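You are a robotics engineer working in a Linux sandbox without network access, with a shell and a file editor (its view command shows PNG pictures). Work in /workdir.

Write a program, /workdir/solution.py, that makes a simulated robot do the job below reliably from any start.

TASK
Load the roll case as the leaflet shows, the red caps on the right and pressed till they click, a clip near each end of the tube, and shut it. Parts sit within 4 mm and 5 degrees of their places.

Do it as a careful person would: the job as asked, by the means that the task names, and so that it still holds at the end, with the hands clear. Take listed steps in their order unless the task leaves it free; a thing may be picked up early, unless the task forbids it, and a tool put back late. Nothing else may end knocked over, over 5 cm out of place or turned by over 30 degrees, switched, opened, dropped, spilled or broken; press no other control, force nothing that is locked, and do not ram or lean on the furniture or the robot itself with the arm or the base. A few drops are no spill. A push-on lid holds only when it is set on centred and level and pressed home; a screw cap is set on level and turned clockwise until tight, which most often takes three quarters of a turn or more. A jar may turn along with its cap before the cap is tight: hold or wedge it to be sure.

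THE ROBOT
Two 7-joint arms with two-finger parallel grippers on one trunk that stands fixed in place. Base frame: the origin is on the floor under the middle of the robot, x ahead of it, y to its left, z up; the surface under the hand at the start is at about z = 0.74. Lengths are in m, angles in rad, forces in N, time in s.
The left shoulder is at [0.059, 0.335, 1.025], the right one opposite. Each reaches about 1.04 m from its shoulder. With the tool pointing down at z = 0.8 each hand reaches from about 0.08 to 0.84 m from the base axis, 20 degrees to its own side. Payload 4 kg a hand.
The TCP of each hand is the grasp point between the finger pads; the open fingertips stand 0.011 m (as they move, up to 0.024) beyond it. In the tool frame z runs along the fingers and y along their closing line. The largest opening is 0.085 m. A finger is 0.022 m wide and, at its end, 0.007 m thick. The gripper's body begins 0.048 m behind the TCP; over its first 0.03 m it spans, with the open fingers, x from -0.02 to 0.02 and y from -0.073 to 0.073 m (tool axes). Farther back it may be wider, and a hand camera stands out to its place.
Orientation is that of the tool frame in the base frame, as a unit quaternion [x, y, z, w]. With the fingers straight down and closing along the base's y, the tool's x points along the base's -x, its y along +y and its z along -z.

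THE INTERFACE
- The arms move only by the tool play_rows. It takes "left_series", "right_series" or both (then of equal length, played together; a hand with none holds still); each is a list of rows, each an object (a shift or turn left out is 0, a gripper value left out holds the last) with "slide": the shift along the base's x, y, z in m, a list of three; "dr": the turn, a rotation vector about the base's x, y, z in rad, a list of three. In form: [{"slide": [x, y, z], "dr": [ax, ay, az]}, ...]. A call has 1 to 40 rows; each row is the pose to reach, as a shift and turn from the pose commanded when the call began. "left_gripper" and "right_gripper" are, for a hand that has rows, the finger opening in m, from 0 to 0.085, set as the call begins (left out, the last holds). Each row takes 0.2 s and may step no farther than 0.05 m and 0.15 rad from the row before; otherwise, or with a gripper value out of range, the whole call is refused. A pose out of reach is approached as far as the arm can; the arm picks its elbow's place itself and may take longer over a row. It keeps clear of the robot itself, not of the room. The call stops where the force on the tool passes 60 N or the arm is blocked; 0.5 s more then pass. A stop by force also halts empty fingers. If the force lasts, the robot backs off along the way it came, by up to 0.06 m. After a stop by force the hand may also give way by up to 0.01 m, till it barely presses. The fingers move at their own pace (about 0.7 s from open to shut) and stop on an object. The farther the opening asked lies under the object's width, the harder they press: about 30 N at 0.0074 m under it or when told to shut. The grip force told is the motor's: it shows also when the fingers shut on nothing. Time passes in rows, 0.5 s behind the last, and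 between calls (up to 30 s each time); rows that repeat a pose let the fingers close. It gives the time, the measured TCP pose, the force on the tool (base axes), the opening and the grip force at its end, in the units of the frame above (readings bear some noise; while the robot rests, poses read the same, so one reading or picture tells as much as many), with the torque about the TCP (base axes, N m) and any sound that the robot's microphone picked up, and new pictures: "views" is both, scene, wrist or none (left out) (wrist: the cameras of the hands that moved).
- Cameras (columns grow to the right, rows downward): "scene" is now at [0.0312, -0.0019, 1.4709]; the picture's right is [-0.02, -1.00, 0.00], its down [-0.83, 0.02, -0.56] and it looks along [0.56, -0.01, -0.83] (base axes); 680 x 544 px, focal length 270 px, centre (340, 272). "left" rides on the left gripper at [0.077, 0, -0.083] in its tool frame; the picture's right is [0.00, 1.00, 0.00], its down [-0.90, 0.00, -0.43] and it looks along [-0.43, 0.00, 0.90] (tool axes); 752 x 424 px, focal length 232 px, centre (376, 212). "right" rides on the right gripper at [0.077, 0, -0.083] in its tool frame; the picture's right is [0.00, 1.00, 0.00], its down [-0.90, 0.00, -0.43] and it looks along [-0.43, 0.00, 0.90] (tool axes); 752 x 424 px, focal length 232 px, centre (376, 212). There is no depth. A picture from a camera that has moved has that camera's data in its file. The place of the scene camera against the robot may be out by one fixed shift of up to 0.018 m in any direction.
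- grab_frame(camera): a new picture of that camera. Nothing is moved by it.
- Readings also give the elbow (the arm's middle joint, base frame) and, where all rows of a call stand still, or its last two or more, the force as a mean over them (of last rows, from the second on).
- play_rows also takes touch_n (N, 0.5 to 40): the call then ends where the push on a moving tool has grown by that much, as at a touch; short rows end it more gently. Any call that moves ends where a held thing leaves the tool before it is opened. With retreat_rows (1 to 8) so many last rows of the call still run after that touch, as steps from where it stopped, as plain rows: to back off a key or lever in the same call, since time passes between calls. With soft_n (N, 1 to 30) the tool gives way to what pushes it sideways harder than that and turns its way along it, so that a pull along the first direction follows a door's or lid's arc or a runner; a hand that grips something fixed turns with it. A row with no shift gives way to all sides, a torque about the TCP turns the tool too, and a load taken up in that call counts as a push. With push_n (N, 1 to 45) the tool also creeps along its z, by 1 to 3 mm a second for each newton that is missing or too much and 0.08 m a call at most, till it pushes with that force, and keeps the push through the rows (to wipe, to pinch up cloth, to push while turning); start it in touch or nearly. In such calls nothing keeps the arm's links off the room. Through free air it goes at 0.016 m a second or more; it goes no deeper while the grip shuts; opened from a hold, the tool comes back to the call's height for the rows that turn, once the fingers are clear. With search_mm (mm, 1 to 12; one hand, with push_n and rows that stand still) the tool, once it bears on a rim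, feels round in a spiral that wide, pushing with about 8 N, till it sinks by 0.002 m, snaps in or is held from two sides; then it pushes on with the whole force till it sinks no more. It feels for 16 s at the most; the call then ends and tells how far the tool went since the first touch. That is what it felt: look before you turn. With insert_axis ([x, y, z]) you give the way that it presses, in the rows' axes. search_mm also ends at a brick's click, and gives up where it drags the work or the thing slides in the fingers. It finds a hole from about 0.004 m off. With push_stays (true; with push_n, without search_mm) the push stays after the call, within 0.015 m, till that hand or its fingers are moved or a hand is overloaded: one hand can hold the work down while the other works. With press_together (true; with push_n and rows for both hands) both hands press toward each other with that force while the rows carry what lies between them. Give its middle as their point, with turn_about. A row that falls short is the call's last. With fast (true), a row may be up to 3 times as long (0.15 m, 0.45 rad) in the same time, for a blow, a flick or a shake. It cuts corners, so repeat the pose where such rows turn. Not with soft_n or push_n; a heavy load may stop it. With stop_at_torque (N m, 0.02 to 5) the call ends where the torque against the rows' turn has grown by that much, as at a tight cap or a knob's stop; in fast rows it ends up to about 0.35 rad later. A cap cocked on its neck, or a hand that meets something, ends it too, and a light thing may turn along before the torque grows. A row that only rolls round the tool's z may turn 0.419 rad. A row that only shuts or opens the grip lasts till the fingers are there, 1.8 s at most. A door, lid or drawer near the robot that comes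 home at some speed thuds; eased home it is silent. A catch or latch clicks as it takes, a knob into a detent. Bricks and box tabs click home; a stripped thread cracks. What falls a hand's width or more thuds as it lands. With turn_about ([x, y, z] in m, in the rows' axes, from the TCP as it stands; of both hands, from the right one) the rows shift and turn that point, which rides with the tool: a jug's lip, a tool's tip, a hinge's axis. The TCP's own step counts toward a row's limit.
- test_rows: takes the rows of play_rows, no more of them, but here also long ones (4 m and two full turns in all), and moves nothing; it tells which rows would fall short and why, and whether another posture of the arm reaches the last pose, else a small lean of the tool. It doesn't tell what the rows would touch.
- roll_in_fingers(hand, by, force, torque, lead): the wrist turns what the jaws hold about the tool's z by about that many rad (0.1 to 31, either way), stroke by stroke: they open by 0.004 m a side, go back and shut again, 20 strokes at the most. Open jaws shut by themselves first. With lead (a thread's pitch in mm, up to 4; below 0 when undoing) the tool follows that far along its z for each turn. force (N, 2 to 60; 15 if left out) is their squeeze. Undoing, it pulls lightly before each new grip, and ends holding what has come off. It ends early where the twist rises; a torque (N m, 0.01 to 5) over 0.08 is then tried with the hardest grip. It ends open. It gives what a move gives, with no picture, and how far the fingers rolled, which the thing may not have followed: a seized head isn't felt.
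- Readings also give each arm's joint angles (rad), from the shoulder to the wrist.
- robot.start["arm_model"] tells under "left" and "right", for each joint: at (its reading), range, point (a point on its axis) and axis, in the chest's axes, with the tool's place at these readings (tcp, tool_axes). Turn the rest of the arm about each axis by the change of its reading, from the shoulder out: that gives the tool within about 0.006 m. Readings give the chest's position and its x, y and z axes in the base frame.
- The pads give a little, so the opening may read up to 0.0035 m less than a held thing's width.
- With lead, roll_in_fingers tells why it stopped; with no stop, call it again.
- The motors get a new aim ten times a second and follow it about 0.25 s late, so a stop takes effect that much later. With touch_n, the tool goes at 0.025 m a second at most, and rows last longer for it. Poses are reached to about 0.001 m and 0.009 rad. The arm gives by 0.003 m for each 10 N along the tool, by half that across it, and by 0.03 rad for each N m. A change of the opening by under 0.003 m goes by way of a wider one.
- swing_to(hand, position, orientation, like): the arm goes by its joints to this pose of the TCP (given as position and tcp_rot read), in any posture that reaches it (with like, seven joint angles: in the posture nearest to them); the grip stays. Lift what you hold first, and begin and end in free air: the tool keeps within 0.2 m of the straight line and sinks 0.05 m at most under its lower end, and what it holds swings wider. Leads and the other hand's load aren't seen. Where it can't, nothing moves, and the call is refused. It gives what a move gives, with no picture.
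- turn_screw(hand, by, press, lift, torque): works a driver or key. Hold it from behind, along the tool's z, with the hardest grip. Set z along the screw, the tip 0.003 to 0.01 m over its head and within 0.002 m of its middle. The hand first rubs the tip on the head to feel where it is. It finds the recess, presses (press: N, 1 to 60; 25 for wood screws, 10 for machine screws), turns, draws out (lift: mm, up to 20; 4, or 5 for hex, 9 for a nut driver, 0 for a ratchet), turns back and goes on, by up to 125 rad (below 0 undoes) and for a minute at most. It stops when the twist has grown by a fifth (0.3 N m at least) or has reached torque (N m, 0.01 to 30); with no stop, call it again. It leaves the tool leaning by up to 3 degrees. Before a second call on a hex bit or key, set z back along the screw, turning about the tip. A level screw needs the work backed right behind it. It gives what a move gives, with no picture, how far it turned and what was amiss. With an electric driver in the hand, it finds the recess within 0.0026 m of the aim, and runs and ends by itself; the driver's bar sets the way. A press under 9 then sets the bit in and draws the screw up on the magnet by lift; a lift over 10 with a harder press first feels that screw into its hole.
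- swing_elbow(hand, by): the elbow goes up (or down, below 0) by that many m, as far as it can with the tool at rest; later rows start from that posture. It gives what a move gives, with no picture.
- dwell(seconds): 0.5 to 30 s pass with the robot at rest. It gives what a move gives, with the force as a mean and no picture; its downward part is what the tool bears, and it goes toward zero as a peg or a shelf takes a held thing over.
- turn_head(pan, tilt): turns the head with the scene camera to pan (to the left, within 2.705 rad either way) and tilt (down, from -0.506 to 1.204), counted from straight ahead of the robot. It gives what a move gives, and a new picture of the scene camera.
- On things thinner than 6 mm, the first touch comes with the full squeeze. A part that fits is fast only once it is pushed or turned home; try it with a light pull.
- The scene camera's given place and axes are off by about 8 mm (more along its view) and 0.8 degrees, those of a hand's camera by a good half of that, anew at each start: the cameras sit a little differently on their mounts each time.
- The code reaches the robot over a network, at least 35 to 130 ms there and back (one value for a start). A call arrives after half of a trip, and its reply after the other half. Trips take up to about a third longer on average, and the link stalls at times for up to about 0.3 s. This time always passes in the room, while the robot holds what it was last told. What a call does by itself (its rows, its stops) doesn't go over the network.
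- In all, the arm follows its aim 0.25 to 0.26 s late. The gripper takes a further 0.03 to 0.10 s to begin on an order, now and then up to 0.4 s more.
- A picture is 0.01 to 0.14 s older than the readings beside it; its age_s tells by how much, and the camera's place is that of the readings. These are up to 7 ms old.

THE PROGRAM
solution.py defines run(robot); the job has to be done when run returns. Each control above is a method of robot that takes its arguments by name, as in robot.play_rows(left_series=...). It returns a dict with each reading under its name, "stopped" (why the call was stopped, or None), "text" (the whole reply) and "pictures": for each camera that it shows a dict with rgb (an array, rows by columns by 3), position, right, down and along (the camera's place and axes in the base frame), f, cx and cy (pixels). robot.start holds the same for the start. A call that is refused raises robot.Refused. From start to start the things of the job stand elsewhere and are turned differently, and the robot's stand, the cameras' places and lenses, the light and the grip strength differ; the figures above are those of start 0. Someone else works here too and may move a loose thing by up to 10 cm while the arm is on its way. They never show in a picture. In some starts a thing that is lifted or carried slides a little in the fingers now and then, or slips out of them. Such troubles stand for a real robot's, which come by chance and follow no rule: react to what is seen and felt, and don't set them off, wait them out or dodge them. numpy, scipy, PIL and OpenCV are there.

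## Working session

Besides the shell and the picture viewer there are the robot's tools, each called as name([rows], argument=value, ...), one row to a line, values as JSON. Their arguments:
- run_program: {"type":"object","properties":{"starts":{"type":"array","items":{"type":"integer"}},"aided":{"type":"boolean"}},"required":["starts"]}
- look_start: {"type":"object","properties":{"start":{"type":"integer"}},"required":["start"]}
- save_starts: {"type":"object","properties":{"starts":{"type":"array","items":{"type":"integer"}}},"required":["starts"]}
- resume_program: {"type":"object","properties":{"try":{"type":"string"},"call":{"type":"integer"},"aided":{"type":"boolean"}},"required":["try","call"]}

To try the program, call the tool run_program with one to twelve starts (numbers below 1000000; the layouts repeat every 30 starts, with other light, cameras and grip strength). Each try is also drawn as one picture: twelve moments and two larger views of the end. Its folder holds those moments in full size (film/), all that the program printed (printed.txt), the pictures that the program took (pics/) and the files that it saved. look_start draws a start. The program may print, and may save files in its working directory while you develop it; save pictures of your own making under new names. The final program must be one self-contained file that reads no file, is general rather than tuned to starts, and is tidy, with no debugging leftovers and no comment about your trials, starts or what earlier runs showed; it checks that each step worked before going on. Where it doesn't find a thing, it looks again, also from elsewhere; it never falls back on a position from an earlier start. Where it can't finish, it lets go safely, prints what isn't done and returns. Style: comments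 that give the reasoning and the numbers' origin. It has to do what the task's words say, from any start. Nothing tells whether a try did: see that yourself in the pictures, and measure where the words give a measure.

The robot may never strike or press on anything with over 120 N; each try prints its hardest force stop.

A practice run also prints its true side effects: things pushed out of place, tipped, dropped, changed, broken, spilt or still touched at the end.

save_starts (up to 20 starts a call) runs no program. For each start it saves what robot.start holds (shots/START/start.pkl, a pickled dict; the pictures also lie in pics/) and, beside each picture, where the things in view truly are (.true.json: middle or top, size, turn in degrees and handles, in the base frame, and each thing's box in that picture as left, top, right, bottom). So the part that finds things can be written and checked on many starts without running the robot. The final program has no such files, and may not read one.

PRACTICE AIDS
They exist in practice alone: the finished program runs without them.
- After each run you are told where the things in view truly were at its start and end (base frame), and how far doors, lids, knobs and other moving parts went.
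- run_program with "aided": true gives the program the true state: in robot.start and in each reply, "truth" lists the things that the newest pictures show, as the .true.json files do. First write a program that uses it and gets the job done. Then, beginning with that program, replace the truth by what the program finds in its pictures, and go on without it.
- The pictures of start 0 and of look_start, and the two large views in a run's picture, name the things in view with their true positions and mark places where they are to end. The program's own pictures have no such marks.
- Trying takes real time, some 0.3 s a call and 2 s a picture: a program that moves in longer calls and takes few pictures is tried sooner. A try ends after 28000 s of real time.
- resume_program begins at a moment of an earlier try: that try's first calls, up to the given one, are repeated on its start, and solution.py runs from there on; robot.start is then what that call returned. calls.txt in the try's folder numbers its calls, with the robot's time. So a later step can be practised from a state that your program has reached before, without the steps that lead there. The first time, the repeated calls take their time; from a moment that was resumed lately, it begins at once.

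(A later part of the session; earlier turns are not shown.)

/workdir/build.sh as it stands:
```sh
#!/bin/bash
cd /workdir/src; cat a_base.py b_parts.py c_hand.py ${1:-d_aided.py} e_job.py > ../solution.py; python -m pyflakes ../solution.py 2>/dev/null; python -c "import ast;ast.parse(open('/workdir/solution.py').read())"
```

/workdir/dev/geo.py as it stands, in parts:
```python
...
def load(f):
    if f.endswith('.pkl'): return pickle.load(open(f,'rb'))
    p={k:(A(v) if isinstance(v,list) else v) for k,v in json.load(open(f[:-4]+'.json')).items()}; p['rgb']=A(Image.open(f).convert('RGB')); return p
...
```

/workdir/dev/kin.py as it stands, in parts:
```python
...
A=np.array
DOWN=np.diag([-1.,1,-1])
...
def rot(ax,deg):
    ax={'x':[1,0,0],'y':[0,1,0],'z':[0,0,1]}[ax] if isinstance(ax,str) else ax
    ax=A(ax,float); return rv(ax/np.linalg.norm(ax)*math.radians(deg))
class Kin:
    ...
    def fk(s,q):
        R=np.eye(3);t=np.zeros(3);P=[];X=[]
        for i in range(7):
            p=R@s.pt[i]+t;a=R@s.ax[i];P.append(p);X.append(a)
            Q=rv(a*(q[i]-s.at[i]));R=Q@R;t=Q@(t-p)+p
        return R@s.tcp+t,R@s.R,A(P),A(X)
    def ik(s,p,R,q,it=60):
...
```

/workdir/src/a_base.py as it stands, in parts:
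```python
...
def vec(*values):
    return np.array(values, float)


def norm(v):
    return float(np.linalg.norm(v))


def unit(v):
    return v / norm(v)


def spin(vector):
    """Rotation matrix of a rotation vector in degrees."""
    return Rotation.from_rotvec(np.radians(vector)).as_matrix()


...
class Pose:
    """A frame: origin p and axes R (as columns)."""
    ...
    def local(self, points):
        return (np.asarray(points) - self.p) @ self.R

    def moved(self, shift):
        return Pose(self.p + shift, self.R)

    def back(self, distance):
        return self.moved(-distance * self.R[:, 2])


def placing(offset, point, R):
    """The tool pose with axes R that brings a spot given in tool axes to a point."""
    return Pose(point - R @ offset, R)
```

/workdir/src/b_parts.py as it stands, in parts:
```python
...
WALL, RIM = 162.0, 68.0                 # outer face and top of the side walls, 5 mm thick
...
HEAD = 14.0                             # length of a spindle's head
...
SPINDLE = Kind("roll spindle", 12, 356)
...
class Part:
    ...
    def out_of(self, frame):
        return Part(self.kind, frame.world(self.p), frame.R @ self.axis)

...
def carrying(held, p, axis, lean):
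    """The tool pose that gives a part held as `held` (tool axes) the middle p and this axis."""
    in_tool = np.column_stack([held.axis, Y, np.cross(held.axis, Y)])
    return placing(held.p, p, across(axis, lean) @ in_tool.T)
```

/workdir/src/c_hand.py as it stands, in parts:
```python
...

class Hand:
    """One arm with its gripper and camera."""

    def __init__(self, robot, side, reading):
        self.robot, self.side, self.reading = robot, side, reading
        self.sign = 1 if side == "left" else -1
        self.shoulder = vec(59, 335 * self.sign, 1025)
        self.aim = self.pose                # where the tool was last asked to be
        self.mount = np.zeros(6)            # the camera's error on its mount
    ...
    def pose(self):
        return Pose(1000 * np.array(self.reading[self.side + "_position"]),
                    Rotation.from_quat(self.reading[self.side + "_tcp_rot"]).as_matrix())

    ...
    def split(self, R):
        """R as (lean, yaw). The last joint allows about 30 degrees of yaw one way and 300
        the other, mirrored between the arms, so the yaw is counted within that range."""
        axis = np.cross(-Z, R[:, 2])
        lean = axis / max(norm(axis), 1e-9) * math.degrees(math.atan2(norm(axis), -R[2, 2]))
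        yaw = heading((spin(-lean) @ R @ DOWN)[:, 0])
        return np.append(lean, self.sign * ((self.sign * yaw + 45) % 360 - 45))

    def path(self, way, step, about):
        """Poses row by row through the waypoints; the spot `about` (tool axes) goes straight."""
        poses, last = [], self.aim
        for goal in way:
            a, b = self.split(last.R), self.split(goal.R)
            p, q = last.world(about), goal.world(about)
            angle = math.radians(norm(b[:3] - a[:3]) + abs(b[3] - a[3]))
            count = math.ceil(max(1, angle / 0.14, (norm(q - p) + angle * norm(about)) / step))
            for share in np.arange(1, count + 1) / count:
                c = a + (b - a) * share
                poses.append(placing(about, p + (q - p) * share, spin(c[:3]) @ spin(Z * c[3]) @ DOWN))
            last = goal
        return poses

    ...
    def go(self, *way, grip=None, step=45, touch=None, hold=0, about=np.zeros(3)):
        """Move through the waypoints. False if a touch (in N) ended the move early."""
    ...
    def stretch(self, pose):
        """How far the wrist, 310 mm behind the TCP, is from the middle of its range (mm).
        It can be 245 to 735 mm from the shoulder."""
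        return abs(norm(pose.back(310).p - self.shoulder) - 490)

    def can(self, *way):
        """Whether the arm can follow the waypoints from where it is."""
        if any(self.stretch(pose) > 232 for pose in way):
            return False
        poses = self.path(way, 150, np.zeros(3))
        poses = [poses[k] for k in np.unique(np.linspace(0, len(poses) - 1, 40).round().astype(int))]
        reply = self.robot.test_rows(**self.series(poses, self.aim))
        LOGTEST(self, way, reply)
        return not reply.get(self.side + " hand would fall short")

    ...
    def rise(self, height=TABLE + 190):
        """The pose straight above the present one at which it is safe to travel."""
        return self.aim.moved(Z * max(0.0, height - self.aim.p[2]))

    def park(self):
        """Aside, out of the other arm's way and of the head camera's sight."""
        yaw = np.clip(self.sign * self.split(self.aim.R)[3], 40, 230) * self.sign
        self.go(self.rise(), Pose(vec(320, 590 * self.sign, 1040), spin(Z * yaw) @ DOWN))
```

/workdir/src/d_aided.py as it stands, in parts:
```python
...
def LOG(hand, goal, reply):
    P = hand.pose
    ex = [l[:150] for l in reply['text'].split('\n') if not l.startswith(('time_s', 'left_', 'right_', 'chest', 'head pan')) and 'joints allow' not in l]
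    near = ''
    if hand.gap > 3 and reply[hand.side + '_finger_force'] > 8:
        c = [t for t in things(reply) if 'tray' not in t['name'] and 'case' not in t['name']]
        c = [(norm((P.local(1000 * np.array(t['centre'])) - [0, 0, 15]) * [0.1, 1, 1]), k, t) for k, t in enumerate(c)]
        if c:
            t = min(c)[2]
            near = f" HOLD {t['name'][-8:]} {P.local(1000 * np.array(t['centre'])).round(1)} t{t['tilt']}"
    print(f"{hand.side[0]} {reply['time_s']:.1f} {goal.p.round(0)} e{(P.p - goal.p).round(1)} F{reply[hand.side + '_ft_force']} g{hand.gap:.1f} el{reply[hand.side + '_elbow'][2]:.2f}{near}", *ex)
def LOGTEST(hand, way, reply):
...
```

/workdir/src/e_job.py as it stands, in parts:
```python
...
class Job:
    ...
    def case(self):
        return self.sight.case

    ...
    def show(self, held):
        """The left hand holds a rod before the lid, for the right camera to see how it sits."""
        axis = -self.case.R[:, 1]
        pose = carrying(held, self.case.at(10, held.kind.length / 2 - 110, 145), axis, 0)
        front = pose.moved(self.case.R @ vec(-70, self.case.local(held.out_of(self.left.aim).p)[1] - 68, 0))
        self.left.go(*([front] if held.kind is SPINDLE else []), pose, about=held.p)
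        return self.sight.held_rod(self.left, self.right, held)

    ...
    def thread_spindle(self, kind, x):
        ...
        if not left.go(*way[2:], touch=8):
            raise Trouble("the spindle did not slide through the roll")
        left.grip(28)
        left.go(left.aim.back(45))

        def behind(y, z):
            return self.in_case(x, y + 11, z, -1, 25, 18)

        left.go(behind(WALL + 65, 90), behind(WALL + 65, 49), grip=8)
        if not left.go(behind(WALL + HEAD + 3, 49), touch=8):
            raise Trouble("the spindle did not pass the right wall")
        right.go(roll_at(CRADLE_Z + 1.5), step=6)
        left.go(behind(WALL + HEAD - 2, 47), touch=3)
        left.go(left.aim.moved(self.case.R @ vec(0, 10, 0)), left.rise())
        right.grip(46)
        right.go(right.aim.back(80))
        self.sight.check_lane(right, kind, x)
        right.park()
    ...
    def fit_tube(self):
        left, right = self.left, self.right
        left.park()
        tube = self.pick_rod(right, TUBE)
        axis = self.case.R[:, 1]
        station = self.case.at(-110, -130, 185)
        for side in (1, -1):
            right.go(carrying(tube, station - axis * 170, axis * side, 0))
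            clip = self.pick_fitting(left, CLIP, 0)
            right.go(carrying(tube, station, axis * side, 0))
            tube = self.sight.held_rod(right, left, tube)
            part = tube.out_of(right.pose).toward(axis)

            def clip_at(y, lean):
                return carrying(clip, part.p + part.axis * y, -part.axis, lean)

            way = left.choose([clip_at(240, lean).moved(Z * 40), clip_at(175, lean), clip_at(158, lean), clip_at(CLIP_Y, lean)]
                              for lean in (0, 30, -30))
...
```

```bash
cd /workdir; python - <<'E'
s=open('src/d_aided.py').read()
s=s.replace("""el{reply[hand.side + '_elbow'][2]:.2f}{near}""","""el{reply[hand.side + '_elbow'][2]:.2f} q{np.round(reply[hand.side + '_joint angles'], 1).tolist()}{near}""")
open('src/d_aided.py','w').write(s)
E
grep -n "^[lr] " runs/020_start0/printed.txt | wc -l; python - <<'E'
import sys;sys.path.insert(0,'/workdir/dev')
from kin import *
st=pickle.load(open('/workdir/shots/0/start.pkl','rb'))
for h,sg in(('left',1),('right',-1)):
    k=Kin(st,h)
    for yaw in (40,90,135,230):
      for j3 in (-1.0,-0.5,0,):
        q=A([0,0.5,j3,1.5,0.3,1.4,2.4-yaw/57.3])
        q,e=k.ik(A([.32,.59*sg,1.04]),rot('z',yaw*sg)@DOWN,q,200)
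        print(h,yaw,q.round(2),round(e,4),k.fk(q)[2][3].round(2))
E
```

```text
277
left 40 [-1.4   0.23 -0.76  1.69  0.16  1.29  3.05] 0.0002 [0.07 0.42 1.44]
left 40 [-1.4   0.23 -0.76  1.69  0.16  1.29  3.05] 0.0002 [0.07 0.42 1.44]
left 40 [-1.4   0.23 -0.76  1.69  0.16  1.29  3.05] 0.0002 [0.07 0.42 1.44]
left 90 [-1.36  0.22 -0.71  1.69  0.15  1.29  2.2 ] 0.0 [0.07 0.42 1.44]
left 90 [-0.99  0.17 -0.24  1.7   0.04  1.28  2.31] 0.0 [0.09 0.39 1.44]
left 90 [-0.72  0.16  0.08  1.71 -0.01  1.28  2.37] 0.0 [0.11 0.38 1.44]
left 135 [-1.36  0.22 -0.71  1.69  0.15  1.29  1.41] 0.0 [0.07 0.42 1.44]
left 135 [-0.99  0.17 -0.24  1.7   0.04  1.28  1.53] 0.0 [0.09 0.39 1.44]
left 135 [-0.72  0.16  0.08  1.71 -0.01  1.28  1.59] 0.0 [0.11 0.38 1.44]
left 230 [-1.36  0.22 -0.71  1.69  0.15  1.29 -0.25] 0.0 [0.07 0.42 1.44]
left 230 [-0.99  0.17 -0.24  1.7   0.04  1.28 -0.13] 0.0 [0.09 0.39 1.44]
left 230 [-0.72  0.16  0.08  1.71 -0.01  1.28 -0.07] 0.0 [0.11 0.38 1.44]
right 40 [-1.4   0.23 -0.76  1.69  0.16  1.29  3.05] 0.0002 [ 0.07 -0.42  1.44]
right 40 [-1.4   0.23 -0.76  1.69  0.16  1.29  3.05] 0.0002 [ 0.07 -0.42  1.44]
right 40 [-1.4   0.23 -0.76  1.69  0.16  1.29  3.05] 0.0002 [ 0.07 -0.42  1.44]
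right 90 [-1.36  0.22 -0.71  1.69  0.15  1.29  2.2 ] 0.0 [ 0.07 -0.42  1.44]
right 90 [-0.99  0.17 -0.24  1.7   0.04  1.28  2.31] 0.0 [ 0.09 -0.39  1.44]
right 90 [-0.72  0.16  0.08  1.71 -0.01  1.28  2.37] 0.0 [ 0.11 -0.38  1.44]
right 135 [-1.36  0.22 -0.71  1.69  0.15  1.29  1.41] 0.0 [ 0.07 -0.42  1.44]
right 135 [-0.99  0.17 -0.24  1.7   0.04  1.28  1.53] 0.0 [ 0.09 -0.39  1.44]
right 135 [-0.72  0.16  0.08  1.71 -0.01  1.28  1.59] 0.0 [ 0.11 -0.38  1.44]
right 230 [-1.36  0.22 -0.71  1.69  0.15  1.29 -0.25] 0.0 [ 0.07 -0.42  1.44]
right 230 [-0.99  0.17 -0.24  1.7   0.04  1.28 -0.13] 0.0 [ 0.09 -0.39  1.44]
right 230 [-0.72  0.16  0.08  1.71 -0.01  1.28 -0.07] 0.0 [ 0.11 -0.38  1.44]
```

```bash
cd /workdir; python - <<'E'
s=open('src/c_hand.py').read()
s=s.replace("""                poses.append(placing(about, p + (q - p) * share, spin(c[:3]) @ spin(Z * c[3]) @ DOWN))
""","""                pose = placing(about, p + (q - p) * share, spin(c[:3]) @ spin(Z * c[3]) @ DOWN)
                poses.append(self.drawn_in(pose, max(200, self.stretch(last), self.stretch(goal))))
""")
s=s.replace("""    def can(self, *way):""","""    def drawn_in(self, pose, limit=200):
        \"\"\"The pose, shifted level toward the shoulder if the arm would be stretched too far.\"\"\"
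        out = pose.back(310).p - self.shoulder
        allowed = math.sqrt(max((490 + limit) ** 2 - out[2] ** 2, 0))
        return pose.moved(-unit(out * vec(1, 1, 0)) * max(0.0, norm(out[:2]) - allowed))

    def can(self, *way):""")
old=s[s.index("    def park(self):"):]
s=s.replace(old,'''    def park(self):
        """Aside, out of the other arm's way and of the head camera's sight. Rows keep
        whatever posture the arm has got into, so here it is put back to elbow up and out."""
        place = vec(400, 600 * self.sign, 1070)
        if norm(self.aim.p - place) > 5:
            yaw = np.clip(self.sign * self.split(self.aim.R)[3], 0, 230) * self.sign
            try:
                self.go(self.rise(), Pose(place, spin(Z * yaw) @ DOWN))
            except Trouble:
                pass                        # a joint is at its end; the swing gets round that
        angles = np.array(self.reading[self.side + "_joint angles"])
        if abs(angles - POSTURE)[:6].max() > 0.9 or angles[6] < -2 or norm(self.aim.p - place) > 5:
            print('   SWING', self.side, angles)
            self.aim = Pose(place, spin(Z * 135 * self.sign) @ DOWN)
            self.reading.update(self.robot.swing_to(
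                hand=self.side, position=(place / 1000).tolist(), like=POSTURE.tolist(),
                orientation=Rotation.from_matrix(self.aim.R).as_quat().tolist()))
            LOG(self, self.aim, self.reading)
''')
s=s.replace("class Hand:","POSTURE = vec(-1.3, 0.55, -0.8, 1.3, 0.4, 1.45, 1.3)     # joint angles of either arm when parked\n\n\nclass Hand:")
open('src/c_hand.py','w').write(s)

s=open('src/e_job.py').read()
s=s.replace("""        front = pose.moved(self.case.R @ vec(-70, self.case.local(held.out_of(self.left.aim).p)[1] - 68, 0))
        self.left.go(*([front] if held.kind is SPINDLE else []), pose, about=held.p)
""","""        if held.kind is SPINDLE:            # its tip is swung clear of the lid before it is carried over
            turned = self.left.drawn_in(Pose(self.left.aim.p, pose.R))
            self.left.go(turned, pose.moved(-70 * self.case.R[:, 0]))
        self.left.go(pose)
""")
s=s.replace("""        left.go(behind(WALL + 65, 90), behind(WALL + 65, 49), grip=8)
        if not left.go(behind(WALL + HEAD + 3, 49), touch=8):""","""        left.go(behind(WALL + 65, 95), behind(WALL + 65, 59), grip=8)
        if not left.go(behind(WALL + 30, 56), behind(WALL + HEAD + 3, 50), touch=8):""")
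s=s.replace("""        for side in (1, -1):
            right.go(carrying(tube, station - axis * 170, axis * side, 0))
""","""        for side in (1, -1):
            left.park()
            right.go(carrying(tube, station - axis * 170, axis * side, 0))
""")
open('src/e_job.py','w').write(s)
E
./build.sh
```

```text
(no output)
```

run_program(starts=[0,2,3], aided=true)

```text
start 0: the program crashed; ended at 419 s after 311 calls; force stops 0; side effects: none; picture: runs/021_start0/film.png
truly, at the start (base frame, m): roll case middle [0.582, -0.036, 0.774], turned -88.0 degrees; clear film roll middle [0.57, 0.298, 0.762], turned -78.0 degrees; aluminium foil roll middle [0.585, 0.23, 0.762], turned -78.0 degrees; parchment roll middle [0.555, 0.367, 0.763], turned -78.0 degrees; roll spindle middle [0.559, -0.266, 0.764], turned -86.0 degrees; roll spindle middle [0.563, -0.314, 0.764], turned -86.0 degrees; roll spindle middle [0.567, -0.362, 0.764], turned -86.0 degrees; guide tube middle [0.571, -0.41, 0.764], turned -86.0 degrees; guide clip middle [0.405, 0.076, 0.759], turned -90.0 degrees; guide clip middle [0.405, 0.03, 0.759], turned -90.0 degrees; spindle cap middle [0.41, -0.009, 0.754], turned -163.0 degrees; spindle cap middle [0.421, -0.081, 0.754], turned 11.0 degrees; spindle cap middle [0.344, -0.142, 0.75], turned 175.0 degrees; roll case lid middle [0.74, -0.03, 0.917], turned to 112.0 degrees (shut 0.0, open 112.0); roll tray middle [0.57, 0.298, 0.745], turned -78.0 degrees; spindle tray middle [0.565, -0.337, 0.752], turned -86.0 degrees
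truly, at the end (base frame, m): roll case middle [0.582, -0.036, 0.774], turned -88.0 degrees; clear film roll middle [0.544, -0.037, 0.777], turned 2.0 degrees; aluminium foil roll middle [0.603, -0.034, 0.777], turned 2.0 degrees; parchment roll middle [0.662, -0.031, 0.777], turned 2.0 degrees; roll spindle middle [0.661, -0.032, 0.784], turned -178.0 degrees; roll spindle middle [0.603, -0.037, 0.784], turned -178.0 degrees; roll spindle middle [0.545, -0.04, 0.784], turned -178.0 degrees; guide tube middle [0.57, -0.408, 0.764], turned -86.0 degrees; guide clip middle [0.405, 0.076, 0.759], turned -89.0 degrees; guide clip middle [0.406, 0.03, 0.759], turned -89.0 degrees; spindle cap middle [0.411, -0.009, 0.754], turned -163.0 degrees; spindle cap middle [0.406, -0.055, 0.754], turned 13.0 degrees; spindle cap middle [0.668, -0.205, 0.784], turned -178.0 degrees; fittings tray middle [0.406, -0.02, 0.745], turned -89.0 degrees; spindle tray middle [0.565, -0.336, 0.752], turned -86.0 degrees; roll case lid middle [0.74, -0.03, 0.917], turned to 112.0 degrees (shut 0.0, open 112.0)
truly, parts that move: roll case lid turns from 0 (shut) to 112 (open) degrees: 112 at the start, 112 to 112 on the way, 112 at the end
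-2.5  0.3] F[-0.1, 0.4, -0.4] g35.6 el1.01 q[-0.6, 1.6, -1.3, 1.0, 0.3, 1.2, 1.7]
r 399.1 [ 669. -267.  813.] e[-0.6  0.5  1.3] F[0.5, -0.3, -0.9] g35.6 el1.03 q[-0.7, 1.6, -1.3, 0.9, 0.3, 1.3, 1.7]
l 400.2 [648. 168. 930.] e[-1.7  0.4  1.3] F[0.1, 0.3, 0.1] g7.6 el1.36 q[-0.1, 0.7, -0.7, 1.6, 0.9, 0.8, 0.6]
l 403.5 [ 400.  600. 1070.] e[-0.9  0.1  1.1] F[-0.1, -0.1, -0.1] g7.6 el1.40 q[-1.3, 0.5, -1.1, 1.4, 0.4, 1.5, 1.8]
r 404.6 [ 669. -267.  930.] e[ 0.1 -2.1  0.2] F[-0.2, -0.5, -0.7] g84.7 el1.10 q[-0.7, 1.4, -1.3, 0.9, 0.2, 1.4, 1.6]
FIT spindle cap [423. -81. 754.]
r 407.8 [ 443. -131.  864.] e[-1.   0.3 -0.8] F[0.2, 0.7, 0.2] g84.7 el1.34 q[-0.1, 0.7, -1.0, 1.8, 0.7, 1.0, 1.0]
r 408.8 [443. -51. 864.] e[-0.5  0.9 -1. ] F[0.2, 1.2, 0.4] g84.7 el1.32 q[0.1, 0.8, -0.9, 1.7, 0.7, 1.1, 0.9]
r 410.8 [387. -50. 854.] e[ 0.6  0.1 -0.6] F[-0.1, -0.2, 0.1] g84.7 el1.34 q[0.6, 0.7, -0.8, 1.9, 1.0, 1.2, 0.6]
r 411.9 [408. -68. 801.] e[-0.2 -0.3 -1.2] F[0.3, -0.2, 1.0] g37.1 el1.31 q[0.5, 0.8, -0.7, 1.9, 1.2, 1.1, 0.5]
r 412.8 [408. -68. 801.] e[1.1 0.5 0.7] F[-0.1, -0.6, 0.0] g37.1 el1.31 q[0.5, 0.8, -0.7, 1.9, 1.2, 1.1, 0.5]
r 413.8 [408. -68. 801.] e[-0.4  0.3 -0.7] F[-0.5, -0.2, 0.0] g37.1 el1.31 q[0.5, 0.8, -0.7, 1.9, 1.2, 1.1, 0.5]
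r 414.7 [408. -68. 801.] e[-0.5 -0.7  0.3] F[0.4, 0.6, 0.5] g37.1 el1.32 q[0.5, 0.8, -0.7, 1.9, 1.2, 1.1, 0.5]
r 415.7 [408. -68. 801.] e[0.6 0.4 0.3] F[0.0, -0.3, -0.4] g37.1 el1.31 q[0.5, 0.8, -0.7, 1.9, 1.2, 1.1, 0.5]
r 417.6 [419. -78. 775.] e[-0.4  1.5  0.6] F[-0.2, 0.8, 0.0] g37.1 el1.30 q[0.5, 0.9, -0.6, 1.9, 1.2, 1.1, 0.5]
r 418.7 [419. -78. 775.] e[-0.6  1.6  0.4] F[0.6, -1.1, 0.2] g0.0 el1.30 q[0.5, 0.9, -0.6, 1.9, 1.2, 1.1, 0.5]
Traceback (most recent call last):
  File "solution.py", line 666, in run
    Job(robot).run()
    ~~~~~~~~~~~~~~^^
  File "solution.py", line 660, in run
    self.press_cap(x)
    ~~~~~~~~~~~~~~^^^
  File "solution.py", line 563, in press_cap
    held = self.pick_fitting(right, CAP, 28)
  File "solution.py", line 555, in pick_fitting
    self.take(hand, pose, kind.width + 11, kind)
    ~~~~~~~~~^^^^^^^^^^^^^^^^^^^^^^^^^^^^^^^^^^^
  File "solution.py", line 446, in take
    raise Trouble(f"the fingers missed the {kind.name}")
<run_path>.Trouble: the fingers missed the spindle cap

start 2: the program crashed; ended at 125 s after 90 calls; force stops 0; side effects: wd spindle0 is still touched; picture: runs/021_start2/film.png
truly, at the start (base frame, m): roll case middle [0.443, 0.05, 0.774], turned -92.0 degrees; clear film roll middle [0.417, 0.353, 0.762], turned -91.0 degrees; aluminium foil roll middle [0.416, 0.283, 0.762], turned -91.0 degrees; parchment roll middle [0.418, 0.423, 0.763], turned -91.0 degrees; roll spindle middle [0.443, -0.208, 0.764], turned -86.0 degrees; roll spindle middle [0.446, -0.256, 0.764], turned -86.0 degrees; roll spindle middle [0.449, -0.304, 0.764], turned -86.0 degrees; guide tube middle [0.452, -0.352, 0.764], turned -86.0 degrees; guide clip middle [0.255, 0.126, 0.759], turned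 -90.0 degrees; guide clip middle [0.255, 0.08, 0.759], turned -90.0 degrees; spindle cap middle [0.274, 0.033, 0.754], turned 47.0 degrees; spindle cap middle [0.238, -0.057, 0.754], turned -148.0 degrees; spindle cap middle [0.217, -0.144, 0.75], turned -145.0 degrees; roll case lid middle [0.602, 0.045, 0.917], turned to 112.0 degrees (shut 0.0, open 112.0); spindle tray middle [0.448, -0.28, 0.752], turned -86.0 degrees; roll tray middle [0.417, 0.353, 0.745], turned -91.0 degrees
truly, at the end (base frame, m): roll case middle [0.443, 0.05, 0.774], turned -92.0 degrees; clear film roll middle [0.417, 0.353, 0.762], turned -91.0 degrees; aluminium foil roll middle [0.416, 0.283, 0.762], turned -91.0 degrees; parchment roll middle [0.521, 0.047, 0.776], turned -2.0 degrees; roll spindle middle [0.533, 0.397, 0.817], turned 174.0 degrees; roll spindle middle [0.446, -0.257, 0.764], turned -86.0 degrees; roll spindle middle [0.449, -0.304, 0.764], turned -86.0 degrees; guide tube middle [0.452, -0.352, 0.764], turned -86.0 degrees; guide clip middle [0.255, 0.126, 0.759], turned -90.0 degrees; guide clip middle [0.255, 0.08, 0.759], turned -90.0 degrees; spindle cap middle [0.274, 0.033, 0.754], turned 47.0 degrees; spindle cap middle [0.238, -0.057, 0.754], turned -148.0 degrees; spindle cap middle [0.217, -0.144, 0.75], turned -145.0 degrees; roll case lid middle [0.602, 0.045, 0.917], turned to 112.0 degrees (shut 0.0, open 112.0); fittings tray middle [0.255, 0.03, 0.745], turned -90.0 degrees; roll case leaflet middle [0.73, 0.4, 0.873], turned -100.0 degrees
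truly, parts that move: roll case lid turns from 0 (shut) to 112 (open) degrees: 112 at the start, 112 to 112 on the way, 112 at the end
8.9  -0.7  14.5] t90
l 101.5 [ 295. -218.  899.] e[-0.5  0.7  0.8] F[0.2, 0.5, -2.4] g11.9 el1.32 q[1.2, 0.8, 0.1, 1.1, -0.1, 1.2, -1.2] HOLD  spindle [149.5  -0.4  14.9] t90
l 106.1 [359. 106. 900.] e[ 0.4 -0.   0.6] F[-0.1, -0.2, -0.1] g11.9 el1.42 q[0.4, 0.4, -0.3, 2.0, 0.1, 0.8, 0.8] HOLD  spindle [149.5  -0.3  15.1] t90
l 107.5 [391. 269. 900.] e[-1.   0.1  0.5] F[0.4, -0.3, -0.4] g11.9 el1.43 q[0.0, 0.3, -0.2, 2.1, 0.1, 0.8, 1.3] HOLD  spindle [149.    0.   15.2] t90
l 108.6 [461. 266. 900.] e[-0.5 -0.2 -0.6] F[-0.7, 0.3, 0.0] g11.9 el1.41 q[0.0, 0.4, -0.2, 1.9, 0.1, 0.9, 1.4] HOLD  spindle [149.4  -0.5  14.7] t90
r 113.0 [357. -82. 885.] e[ 0.5 -0.6  0.4] F[0.0, 0.3, -0.2] g85.5 el1.37 q[-1.2, -0.6, -2.0, 2.3, -0.4, 0.2, 1.4]
   INHAND roll spindle [148.9  -0.   14.5] [149.4  -0.   15.4] [ 1.    -0.     0.002]
r 115.5 [ 357. -232.  945.] e[-0.9  1.   0.8] F[0.1, 1.0, 0.0] g85.5 el1.42 q[-0.8, -0.3, -1.1, 2.5, -0.1, 0.2, 1.6]
l 118.2 [533. 543. 846.] e[0.1 1.4 0.2] F[0.4, 0.1, -0.6] g11.9 el1.39 q[-0.7, 0.6, -0.3, 2.0, 0.0, 0.2, 2.1] HOLD  spindle [148.8   0.3  14.4] t96
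r 120.4 [442.  50. 948.] e[ 1.1  0.4 -0.1] F[0.4, -0.7, -0.3] g85.5 el1.34 q[-1.5, -0.7, -2.0, 1.6, -0.5, 0.8, 1.1]
   LAID [78.1 -0.3 36. ]
r 124.6 [444.  15. 835.] e[ 0.6 11.9 37.6] F[-0.4, -0.1, 0.5] g46.2 el1.33 q[-1.6, -0.7, -2.4, 2.0, 0.6, 0.3, -0.1] right hand out of reach, approached as far as the arm can: row 3 (row 3: the arm would meet the robot's body; short by 0.01 m and 0.035 rad)
Traceback (most recent call last):
  File "solution.py", line 666, in run
    Job(robot).run()
    ~~~~~~~~~~~~~~^^
  File "solution.py", line 658, in run
    self.thread_spindle(kind, x)
    ~~~~~~~~~~~~~~~~~~~^^^^^^^^^
  File "solution.py", line 521, in thread_spindle
    roll, lean = self.take_roll(kind, x)
                 ~~~~~~~~~~~~~~^^^^^^^^^
  File "solution.py", line 502, in take_roll
    hand.go(pose.back(80), grip=46)
    ~~~~~~~^^^^^^^^^^^^^^^^^^^^^^^^
  File "solution.py", line 209, in go
    if not self.play(rows, self.aim, **options):
           ~~~~~~~~~^^^^^^^^^^^^^^^^^^^^^^^^^^^
  File "solution.py", line 197, in play
    raise Trouble(f"the {self.side} hand stopped short: {stop or 'out of reach'}")
<run_path>.Trouble: the right hand stopped short: out of reach

start 3: the program crashed; ended at 182 s after 114 calls; force stops 0; side effects: none; picture: runs/021_start3/film.png
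truly, at the start (base frame, m): roll case middle [0.577, -0.114, 0.774], turned -79.0 degrees; clear film roll middle [0.491, 0.2, 0.762], turned -90.0 degrees; aluminium foil roll middle [0.492, 0.13, 0.762], turned -90.0 degrees; parchment roll middle [0.49, 0.27, 0.763], turned -90.0 degrees; roll spindle middle [0.545, -0.37, 0.764], turned -96.0 degrees; roll spindle middle [0.54, -0.417, 0.764], turned -96.0 degrees; roll spindle middle [0.535, -0.465, 0.764], turned -96.0 degrees; guide tube middle [0.53, -0.513, 0.764], turned -96.0 degrees; guide clip middle [0.304, 0.012, 0.755], turned 101.0 degrees; guide clip middle [0.368, -0.062, 0.759], turned -90.0 degrees; spindle cap middle [0.368, -0.112, 0.754], turned 90.0 degrees; spindle cap middle [0.356, -0.201, 0.754], turned 96.0 degrees; spindle cap middle [0.322, -0.28, 0.75], turned -88.0 degrees; spindle tray middle [0.538, -0.441, 0.752], turned -96.0 degrees; roll case lid middle [0.733, -0.084, 0.917], turned to 112.0 degrees (shut 0.0, open 112.0); roll tray middle [0.491, 0.2, 0.745], turned -90.0 degrees
truly, at the end (base frame, m): roll case middle [0.577, -0.114, 0.774], turned -79.0 degrees; clear film roll middle [0.491, 0.2, 0.762], turned -90.0 degrees; aluminium foil roll middle [0.492, 0.13, 0.762], turned -90.0 degrees; parchment roll middle [0.655, -0.098, 0.777], turned 11.0 degrees; roll spindle middle [0.655, -0.101, 0.784], turned -169.0 degrees; roll spindle middle [0.54, -0.417, 0.764], turned -96.0 degrees; roll spindle middle [0.535, -0.465, 0.764], turned -96.0 degrees; guide tube middle [0.53, -0.513, 0.764], turned -96.0 degrees; guide clip middle [0.304, 0.012, 0.755], turned 101.0 degrees; guide clip middle [0.368, -0.062, 0.759], turned -90.0 degrees; spindle cap middle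 [0.368, -0.112, 0.754], turned 90.0 degrees; spindle cap middle [0.356, -0.201, 0.754], turned 96.0 degrees; spindle cap middle [0.322, -0.28, 0.75], turned -88.0 degrees; roll case lid middle [0.733, -0.084, 0.917], turned to 112.0 degrees (shut 0.0, open 112.0); roll tray middle [0.491, 0.2, 0.745], turned -90.0 degrees; roll case leaflet middle [0.854, 0.253, 0.873], turned -93.0 degrees
truly, parts that move: roll case lid turns from 0 (shut) to 112 (open) degrees: 112 at the start, 112 to 112 on the way, 112 at the end
8, -0.1, 1.6, 0.8, 0.5, 0.2]
r 170.8 [ 649. -138.  787.] e[-1.2  0.6 -0.3] F[0.5, -0.1, -1.5] g38.3 el1.14 q[1.1, 1.3, 1.1, 2.1, 0.5, -0.9, 0.2] HOLD ent roll [37.7  0.8 16. ] t90
l 171.9 [612.  81. 803.] e[-0.1  2.4  4. ] F[0.4, 0.1, -0.9] g7.3 el1.32 q[0.5, 0.8, -0.1, 1.6, 0.8, 0.5, 0.2] stopped in row 1 (left hand): the force on the tool changed by as much as was asked; the commanded pose now lies on the row's line, as far along as th
l 173.3 [612.  84. 930.] e[-0.5  0.5  0.3] F[0.2, 0.6, -0.6] g7.3 el1.37 q[0.4, 0.6, -0.3, 1.5, 0.6, 0.8, 0.4]
r 174.3 [ 649. -138.  787.] e[-1.2  0.8  0.2] F[0.2, 0.4, -0.7] g45.8 el1.14 q[1.1, 1.3, 1.1, 2.1, 0.5, -0.9, 0.2]
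r 175.4 [ 587. -150.  837.] e[-1.7  0.1  1.1] F[0.6, -0.9, 0.6] g45.8 el1.20 q[1.2, 1.1, 1.2, 2.3, 0.6, -1.0, 0.3]
r 178.1 [ 576. -114.  948.] e[-0.5  0.1  0.2] F[0.8, 0.5, 0.0] g84.9 el1.35 q[1.2, 0.7, 1.2, 1.8, 2.2, -0.8, -1.0]
   LAID [79.6  0.8 37. ]
   AT parchment roll [[79.6, 0.8, 37.0]]
   AT aluminium foil roll []
   AT clear film roll []
   AT roll spindle [[79.0, -2.1, 44.0]]
   AT spindle cap []
   AT guide tube []
   AT guide clip []
r 182.2 [ 400. -600. 1070.] e[-1.1  1.4  1.1] F[0.2, 0.0, 0.2] g84.9 el1.40 q[0.1, 0.5, 1.2, 1.5, 2.7, -1.5, -0.3]
   SWING right [ 0.108  0.478  1.25   1.452  2.691 -1.534 -0.262]
Traceback (most recent call last):
  File "solution.py", line 666, in run
    Job(robot).run()
    ~~~~~~~~~~~~~~^^
  File "solution.py", line 658, in run
    self.thread_spindle(kind, x)
    ~~~~~~~~~~~~~~~~~~~^^^^^^^^^
  File "solution.py", line 547, in thread_spindle
    right.park()
    ~~~~~~~~~~^^
  File "solution.py", line 271, in park
    self.reading.update(self.robot.swing_to(
                        ~~~~~~~~~~~~~~~~~~~^
Refused: it found no way there; nothing moved
```

```bash
cd /workdir; grep -E "^r |SWING" runs/021_start3/printed.txt | sed -E 's/ e\[[^]]*\] F\[[^]]*\]//' | cut -c1-130 | head -40; echo; grep -E "^r |SWING" runs/021_start0/printed.txt | sed -E 's/ e\[[^]]*\] F\[[^]]*\]//' | cut -c1-110 | awk '!s[$3$4$5]++' | head -60
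```

```text
r 6.7 [ 400. -600. 1070.] g85.2 el1.40 q[0.0, 0.4, 1.1, 1.4, -0.4, 1.5, -2.1]
   SWING right [ 0.049  0.443  1.14   1.44  -0.403  1.513 -2.061]
r 16.8 [ 400. -600. 1070.] g85.2 el1.41 q[-1.2, 0.4, -0.8, 1.4, 0.3, 1.5, 1.2]
r 21.5 [ 557. -118.  880.] g85.2 el1.26 q[-0.1, 1.0, -1.1, 1.4, 0.9, 1.3, 2.3]
r 23.3 [ 543. -151.  840.] g85.2 el1.30 q[-0.2, 0.9, -1.0, 1.7, 1.0, 0.9, 1.6]
r 25.9 [558. -67. 890.] g85.2 el1.30 q[0.1, 0.9, -0.8, 1.3, 0.6, 1.2, 0.8]
r 28.2 [ 532. -143.  860.] g85.2 el1.34 q[0.0, 0.7, -0.6, 1.6, 0.4, 1.0, -0.0]
r 30.9 [ 557. -118.  830.] g85.2 el1.35 q[0.1, 0.7, -0.6, 1.8, 1.0, 0.6, 0.4]
r 34.7 [ 400. -600. 1070.] g85.2 el1.40 q[-1.4, 0.5, -1.1, 1.4, 0.5, 1.5, 2.0]
r 75.1 [ 522. -263.  887.] g85.2 el1.41 q[0.4, 0.4, 0.3, 2.3, 0.9, -0.2, 1.2]
r 77.5 [ 522. -413.  947.] g85.2 el1.43 q[-0.2, 0.2, 0.3, 2.2, 2.0, -0.4, 0.4]
r 88.0 [ 400. -600. 1070.] g85.2 el1.42 q[-0.1, 0.3, 0.8, 1.4, 2.9, -1.5, -0.0]
   SWING right [-0.103  0.349  0.833  1.445  2.882 -1.459 -0.014]
r 98.5 [ 400. -600. 1070.] g85.2 el1.41 q[-1.2, 0.4, -0.8, 1.4, 0.3, 1.4, 1.2]
r 124.0 [ 525. -262.  887.] g85.2 el1.42 q[0.3, 0.4, 0.2, 2.3, 0.8, -0.2, 1.2]
r 127.6 [ 525. -412.  947.] g85.2 el1.44 q[-0.3, 0.2, 0.0, 2.2, 2.2, -0.4, 0.3]
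r 132.6 [ 576. -114.  948.] g85.2 el1.36 q[1.2, 0.6, 1.1, 1.8, 2.3, -0.7, -1.1]
r 136.5 [ 586. -148.  835.] g46.4 el1.19 q[1.2, 1.1, 1.2, 2.3, 0.6, -1.0, 0.3]
r 138.3 [ 625. -140.  804.] g46.4 el1.16 q[1.2, 1.2, 1.1, 2.2, 0.5, -0.9, 0.2]
r 139.3 [ 625. -140.  804.] g46.4 el1.16 q[1.2, 1.2, 1.1, 2.2, 0.5, -0.9, 0.2]
r 140.2 [ 625. -140.  804.] g46.4 el1.16 q[1.2, 1.2, 1.1, 2.2, 0.5, -0.9, 0.2]
r 141.2 [ 625. -140.  804.] g46.4 el1.16 q[1.2, 1.2, 1.1, 2.2, 0.5, -0.9, 0.2]
r 142.2 [ 625. -140.  804.] g46.4 el1.17 q[1.1, 1.2, 1.1, 2.2, 0.5, -0.9, 0.2]
r 144.0 [ 648. -136.  786.] g46.4 el1.14 q[1.1, 1.3, 1.1, 2.1, 0.5, -0.9, 0.2]
r 145.0 [ 648. -136.  786.] g38.5 el1.14 q[1.1, 1.3, 1.1, 2.1, 0.5, -0.9, 0.2] HOLD ent roll [37.4  0.6 16. ] t90
r 146.0 [ 649. -138.  805.] g38.5 el1.16 q[1.1, 1.2, 1.1, 2.1, 0.6, -0.9, 0.2] HOLD ent roll [37.5  0.1 15.6] t90
r 147.0 [ 649. -138.  805.] g38.5 el1.17 q[1.1, 1.2, 1.1, 2.1, 0.6, -0.9, 0.2] HOLD ent roll [38.3 -0.1 15.7] t90
r 148.0 [ 649. -138.  805.] g38.5 el1.17 q[1.1, 1.2, 1.1, 2.1, 0.6, -0.9, 0.2] HOLD ent roll [37.9  0.3 15.2] t90
r 170.8 [ 649. -138.  787.] g38.3 el1.14 q[1.1, 1.3, 1.1, 2.1, 0.5, -0.9, 0.2] HOLD ent roll [37.7  0.8 16. ] t90
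r 174.3 [ 649. -138.  787.] g45.8 el1.14 q[1.1, 1.3, 1.1, 2.1, 0.5, -0.9, 0.2]
r 175.4 [ 587. -150.  837.] g45.8 el1.20 q[1.2, 1.1, 1.2, 2.3, 0.6, -1.0, 0.3]
r 178.1 [ 576. -114.  948.] g84.9 el1.35 q[1.2, 0.7, 1.2, 1.8, 2.2, -0.8, -1.0]
r 182.2 [ 400. -600. 1070.] g84.9 el1.40 q[0.1, 0.5, 1.2, 1.5, 2.7, -1.5, -0.3]
   SWING right [ 0.108  0.478  1.25   1.452  2.691 -1.534 -0.262]

r 6.8 [ 400. -600. 1070.] g85.1 el1.32 q[-1.4, 0.8, -1.7, 1.4, 0.8, 1.8, 3.1]
r 11.1 [562. -37. 880.] g85.1 el1.24 q[0.1, 1.1, -1.1, 1.2, 0.9, 1.4, 2.1]
r 13.7 [543. -67. 840.] g85.1 el1.28 q[0.0, 0.9, -1.0, 1.6, 1.0, 1.0, 1.4]
r 16.3 [570.  14. 890.] g85.1 el1.26 q[0.3, 1.0, -0.8, 1.0, 0.7, 1.4, 0.6]
r 18.7 [533. -58. 860.] g85.1 el1.31 q[0.2, 0.8, -0.6, 1.4, 0.5, 1.1, -0.3]
r 21.4 [562. -37. 830.] g85.1 el1.32 q[0.2, 0.8, -0.6, 1.7, 1.0, 0.8, 0.2]
r 65.0 [ 506. -172.  886.] g85.1 el1.40 q[0.1, 0.5, -0.6, 2.2, 1.7, 0.5, -0.0]
r 66.8 [ 506. -322.  946.] g85.1 el1.43 q[-0.7, 0.3, -0.9, 2.3, 1.2, 0.2, 0.9]
r 101.8 [ 507. -175.  884.] g85.1 el1.40 q[-0.0, 0.5, -0.7, 2.2, 1.7, 0.6, -0.0]
r 103.6 [ 507. -325.  944.] g85.1 el1.43 q[-0.8, 0.3, -0.9, 2.3, 1.2, 0.2, 0.9]
r 108.7 [581. -36. 948.] g85.1 el1.36 q[0.2, 0.7, -0.8, 1.5, 1.0, 1.0, 0.3]
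r 111.0 [586. -71. 835.] g46.2 el1.30 q[0.3, 0.9, -0.6, 2.1, 2.2, 1.0, -1.0]
r 111.9 [625. -70. 804.] g46.4 el1.27 q[0.3, 1.0, -0.5, 2.0, 2.2, 1.0, -1.0]
r 113.7 [649. -69. 786.] g45.8 el1.25 q[0.3, 1.0, -0.5, 1.9, 2.3, 1.0, -0.9]
r 115.8 [650. -70. 805.] g38.6 el1.26 q[0.3, 1.0, -0.5, 1.9, 2.2, 0.9, -0.9] HOLD ent roll [36.5 -0.3 17.8] t9
r 139.3 [650. -70. 787.] g38.6 el1.25 q[0.3, 1.0, -0.5, 1.9, 2.3, 1.0, -0.9] HOLD ent roll [35.9 -0.3 18.6] t9
r 143.6 [587. -72. 837.] g46.0 el1.30 q[0.3, 0.9, -0.6, 2.1, 2.2, 1.0, -1.0]
r 168.9 [ 507. -172.  888.] g84.8 el1.38 q[-0.2, 0.6, -1.0, 2.2, 1.7, 0.8, 0.0]
r 170.5 [ 507. -322.  948.] g84.8 el1.41 q[-1.0, 0.4, -1.3, 2.2, 1.4, 0.4, 0.7]
r 206.3 [ 509. -176.  886.] g84.8 el1.39 q[-0.2, 0.6, -0.9, 2.2, 1.7, 0.7, -0.0]
r 208.0 [ 509. -326.  946.] g84.8 el1.42 q[-1.0, 0.4, -1.2, 2.2, 1.3, 0.4, 0.8]
r 213.1 [570. -36. 963.] g84.8 el1.32 q[0.1, 0.8, -1.0, 1.3, 0.8, 1.3, 0.5]
r 215.1 [563. -72. 863.] g45.9 el1.34 q[0.1, 0.7, -0.8, 1.8, 1.2, 0.8, 0.1]
r 216.2 [584. -71. 818.] g45.9 el1.31 q[0.1, 0.8, -0.7, 1.8, 1.3, 0.7, -0.0]
r 221.8 [596. -71. 791.] g45.9 el1.29 q[0.2, 0.9, -0.7, 1.7, 1.4, 0.7, -0.0]
r 224.6 [597. -69. 810.] g36.4 el1.30 q[0.2, 0.9, -0.7, 1.7, 1.3, 0.7, 0.0] HOLD oil roll [33.5  0.4 17.3] t90
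r 248.0 [597. -69. 792.] g36.4 el1.29 q[0.2, 0.9, -0.7, 1.7, 1.4, 0.7, -0.0] HOLD oil roll [33.4 -0.3 17.1] t9
r 252.0 [564. -70. 865.] g46.0 el1.34 q[0.1, 0.7, -0.7, 1.8, 1.2, 0.8, 0.1]
r 277.6 [ 506. -175.  886.] g85.2 el1.39 q[-0.1, 0.5, -0.8, 2.2, 1.7, 0.6, -0.0]
r 279.4 [ 506. -325.  946.] g85.2 el1.43 q[-0.9, 0.3, -1.1, 2.3, 1.3, 0.3, 0.8]
r 314.8 [ 506. -174.  883.] g85.2 el1.39 q[-0.1, 0.5, -0.8, 2.2, 1.7, 0.6, -0.0]
r 316.5 [ 506. -324.  943.] g85.2 el1.42 q[-0.8, 0.3, -1.0, 2.3, 1.3, 0.3, 0.8]
r 320.9 [512. -38. 963.] g85.2 el1.35 q[0.1, 0.7, -1.0, 1.4, 0.7, 1.2, 0.4]
r 322.1 [505. -74. 863.] g45.9 el1.37 q[0.2, 0.6, -0.7, 1.9, 1.2, 0.7, -0.1]
r 323.2 [526. -73. 818.] g45.9 el1.34 q[0.2, 0.7, -0.6, 1.9, 1.3, 0.6, -0.2]
r 325.9 [538. -73. 791.] g45.9 el1.32 q[0.3, 0.8, -0.5, 1.9, 1.4, 0.6, -0.3]
r 328.4 [540. -74. 810.] g37.6 el1.34 q[0.3, 0.8, -0.6, 1.9, 1.3, 0.6, -0.2] HOLD ilm roll [36.6  0.2 16.5] t9
r 352.3 [540. -74. 792.] g37.6 el1.33 q[0.3, 0.8, -0.5, 1.9, 1.4, 0.6, -0.2] HOLD ilm roll [36.7 -0.2 16.7] t9
r 356.9 [506. -75. 865.] g45.8 el1.37 q[0.2, 0.6, -0.6, 1.9, 1.2, 0.7, -0.1]
   SWING left [-0.443  0.295  0.316  1.428 -0.091  1.429  2.299]
r 373.6 [ 364. -192.  860.] g85.1 el1.37 q[-0.4, 0.6, -1.1, 2.1, 0.8, 0.9, 0.9]
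r 374.6 [ 364. -112.  860.] g85.1 el1.36 q[-0.1, 0.7, -1.1, 2.0, 0.8, 0.9, 0.7]
r 376.7 [340. -95. 850.] g85.1 el1.32 q[0.5, 0.8, -0.7, 1.7, 0.7, 1.3, 0.1]
r 378.2 [ 342. -123.  797.] g36.6 el1.30 q[0.5, 0.9, -0.7, 1.9, 0.8, 1.2, 0.0]
r 381.1 [ 344. -137.  771.] g36.6 el1.29 q[0.5, 0.9, -0.6, 1.9, 0.9, 1.1, -0.0]
r 387.0 [ 669. -251.  790.] g25.4 el1.01 q[-0.7, 1.6, -1.3, 0.9, 0.3, 1.3, 1.7] HOLD ndle cap [ 5.  -0.5 21.3]
r 395.7 [ 668. -223.  790.] g25.4 el1.01 q[-0.7, 1.6, -1.3, 1.0, 0.3, 1.2, 1.7] HOLD ndle cap [ 4.5 -0.3 20.9]
r 399.1 [ 669. -267.  813.] g35.6 el1.03 q[-0.7, 1.6, -1.3, 0.9, 0.3, 1.3, 1.7]
r 407.8 [ 443. -131.  864.] g84.7 el1.34 q[-0.1, 0.7, -1.0, 1.8, 0.7, 1.0, 1.0]
r 408.8 [443. -51. 864.] g84.7 el1.32 q[0.1, 0.8, -0.9, 1.7, 0.7, 1.1, 0.9]
r 410.8 [387. -50. 854.] g84.7 el1.34 q[0.6, 0.7, -0.8, 1.9, 1.0, 1.2, 0.6]
r 411.9 [408. -68. 801.] g37.1 el1.31 q[0.5, 0.8, -0.7, 1.9, 1.2, 1.1, 0.5]
r 417.6 [419. -78. 775.] g37.1 el1.30 q[0.5, 0.9, -0.6, 1.9, 1.2, 1.1, 0.5]
```

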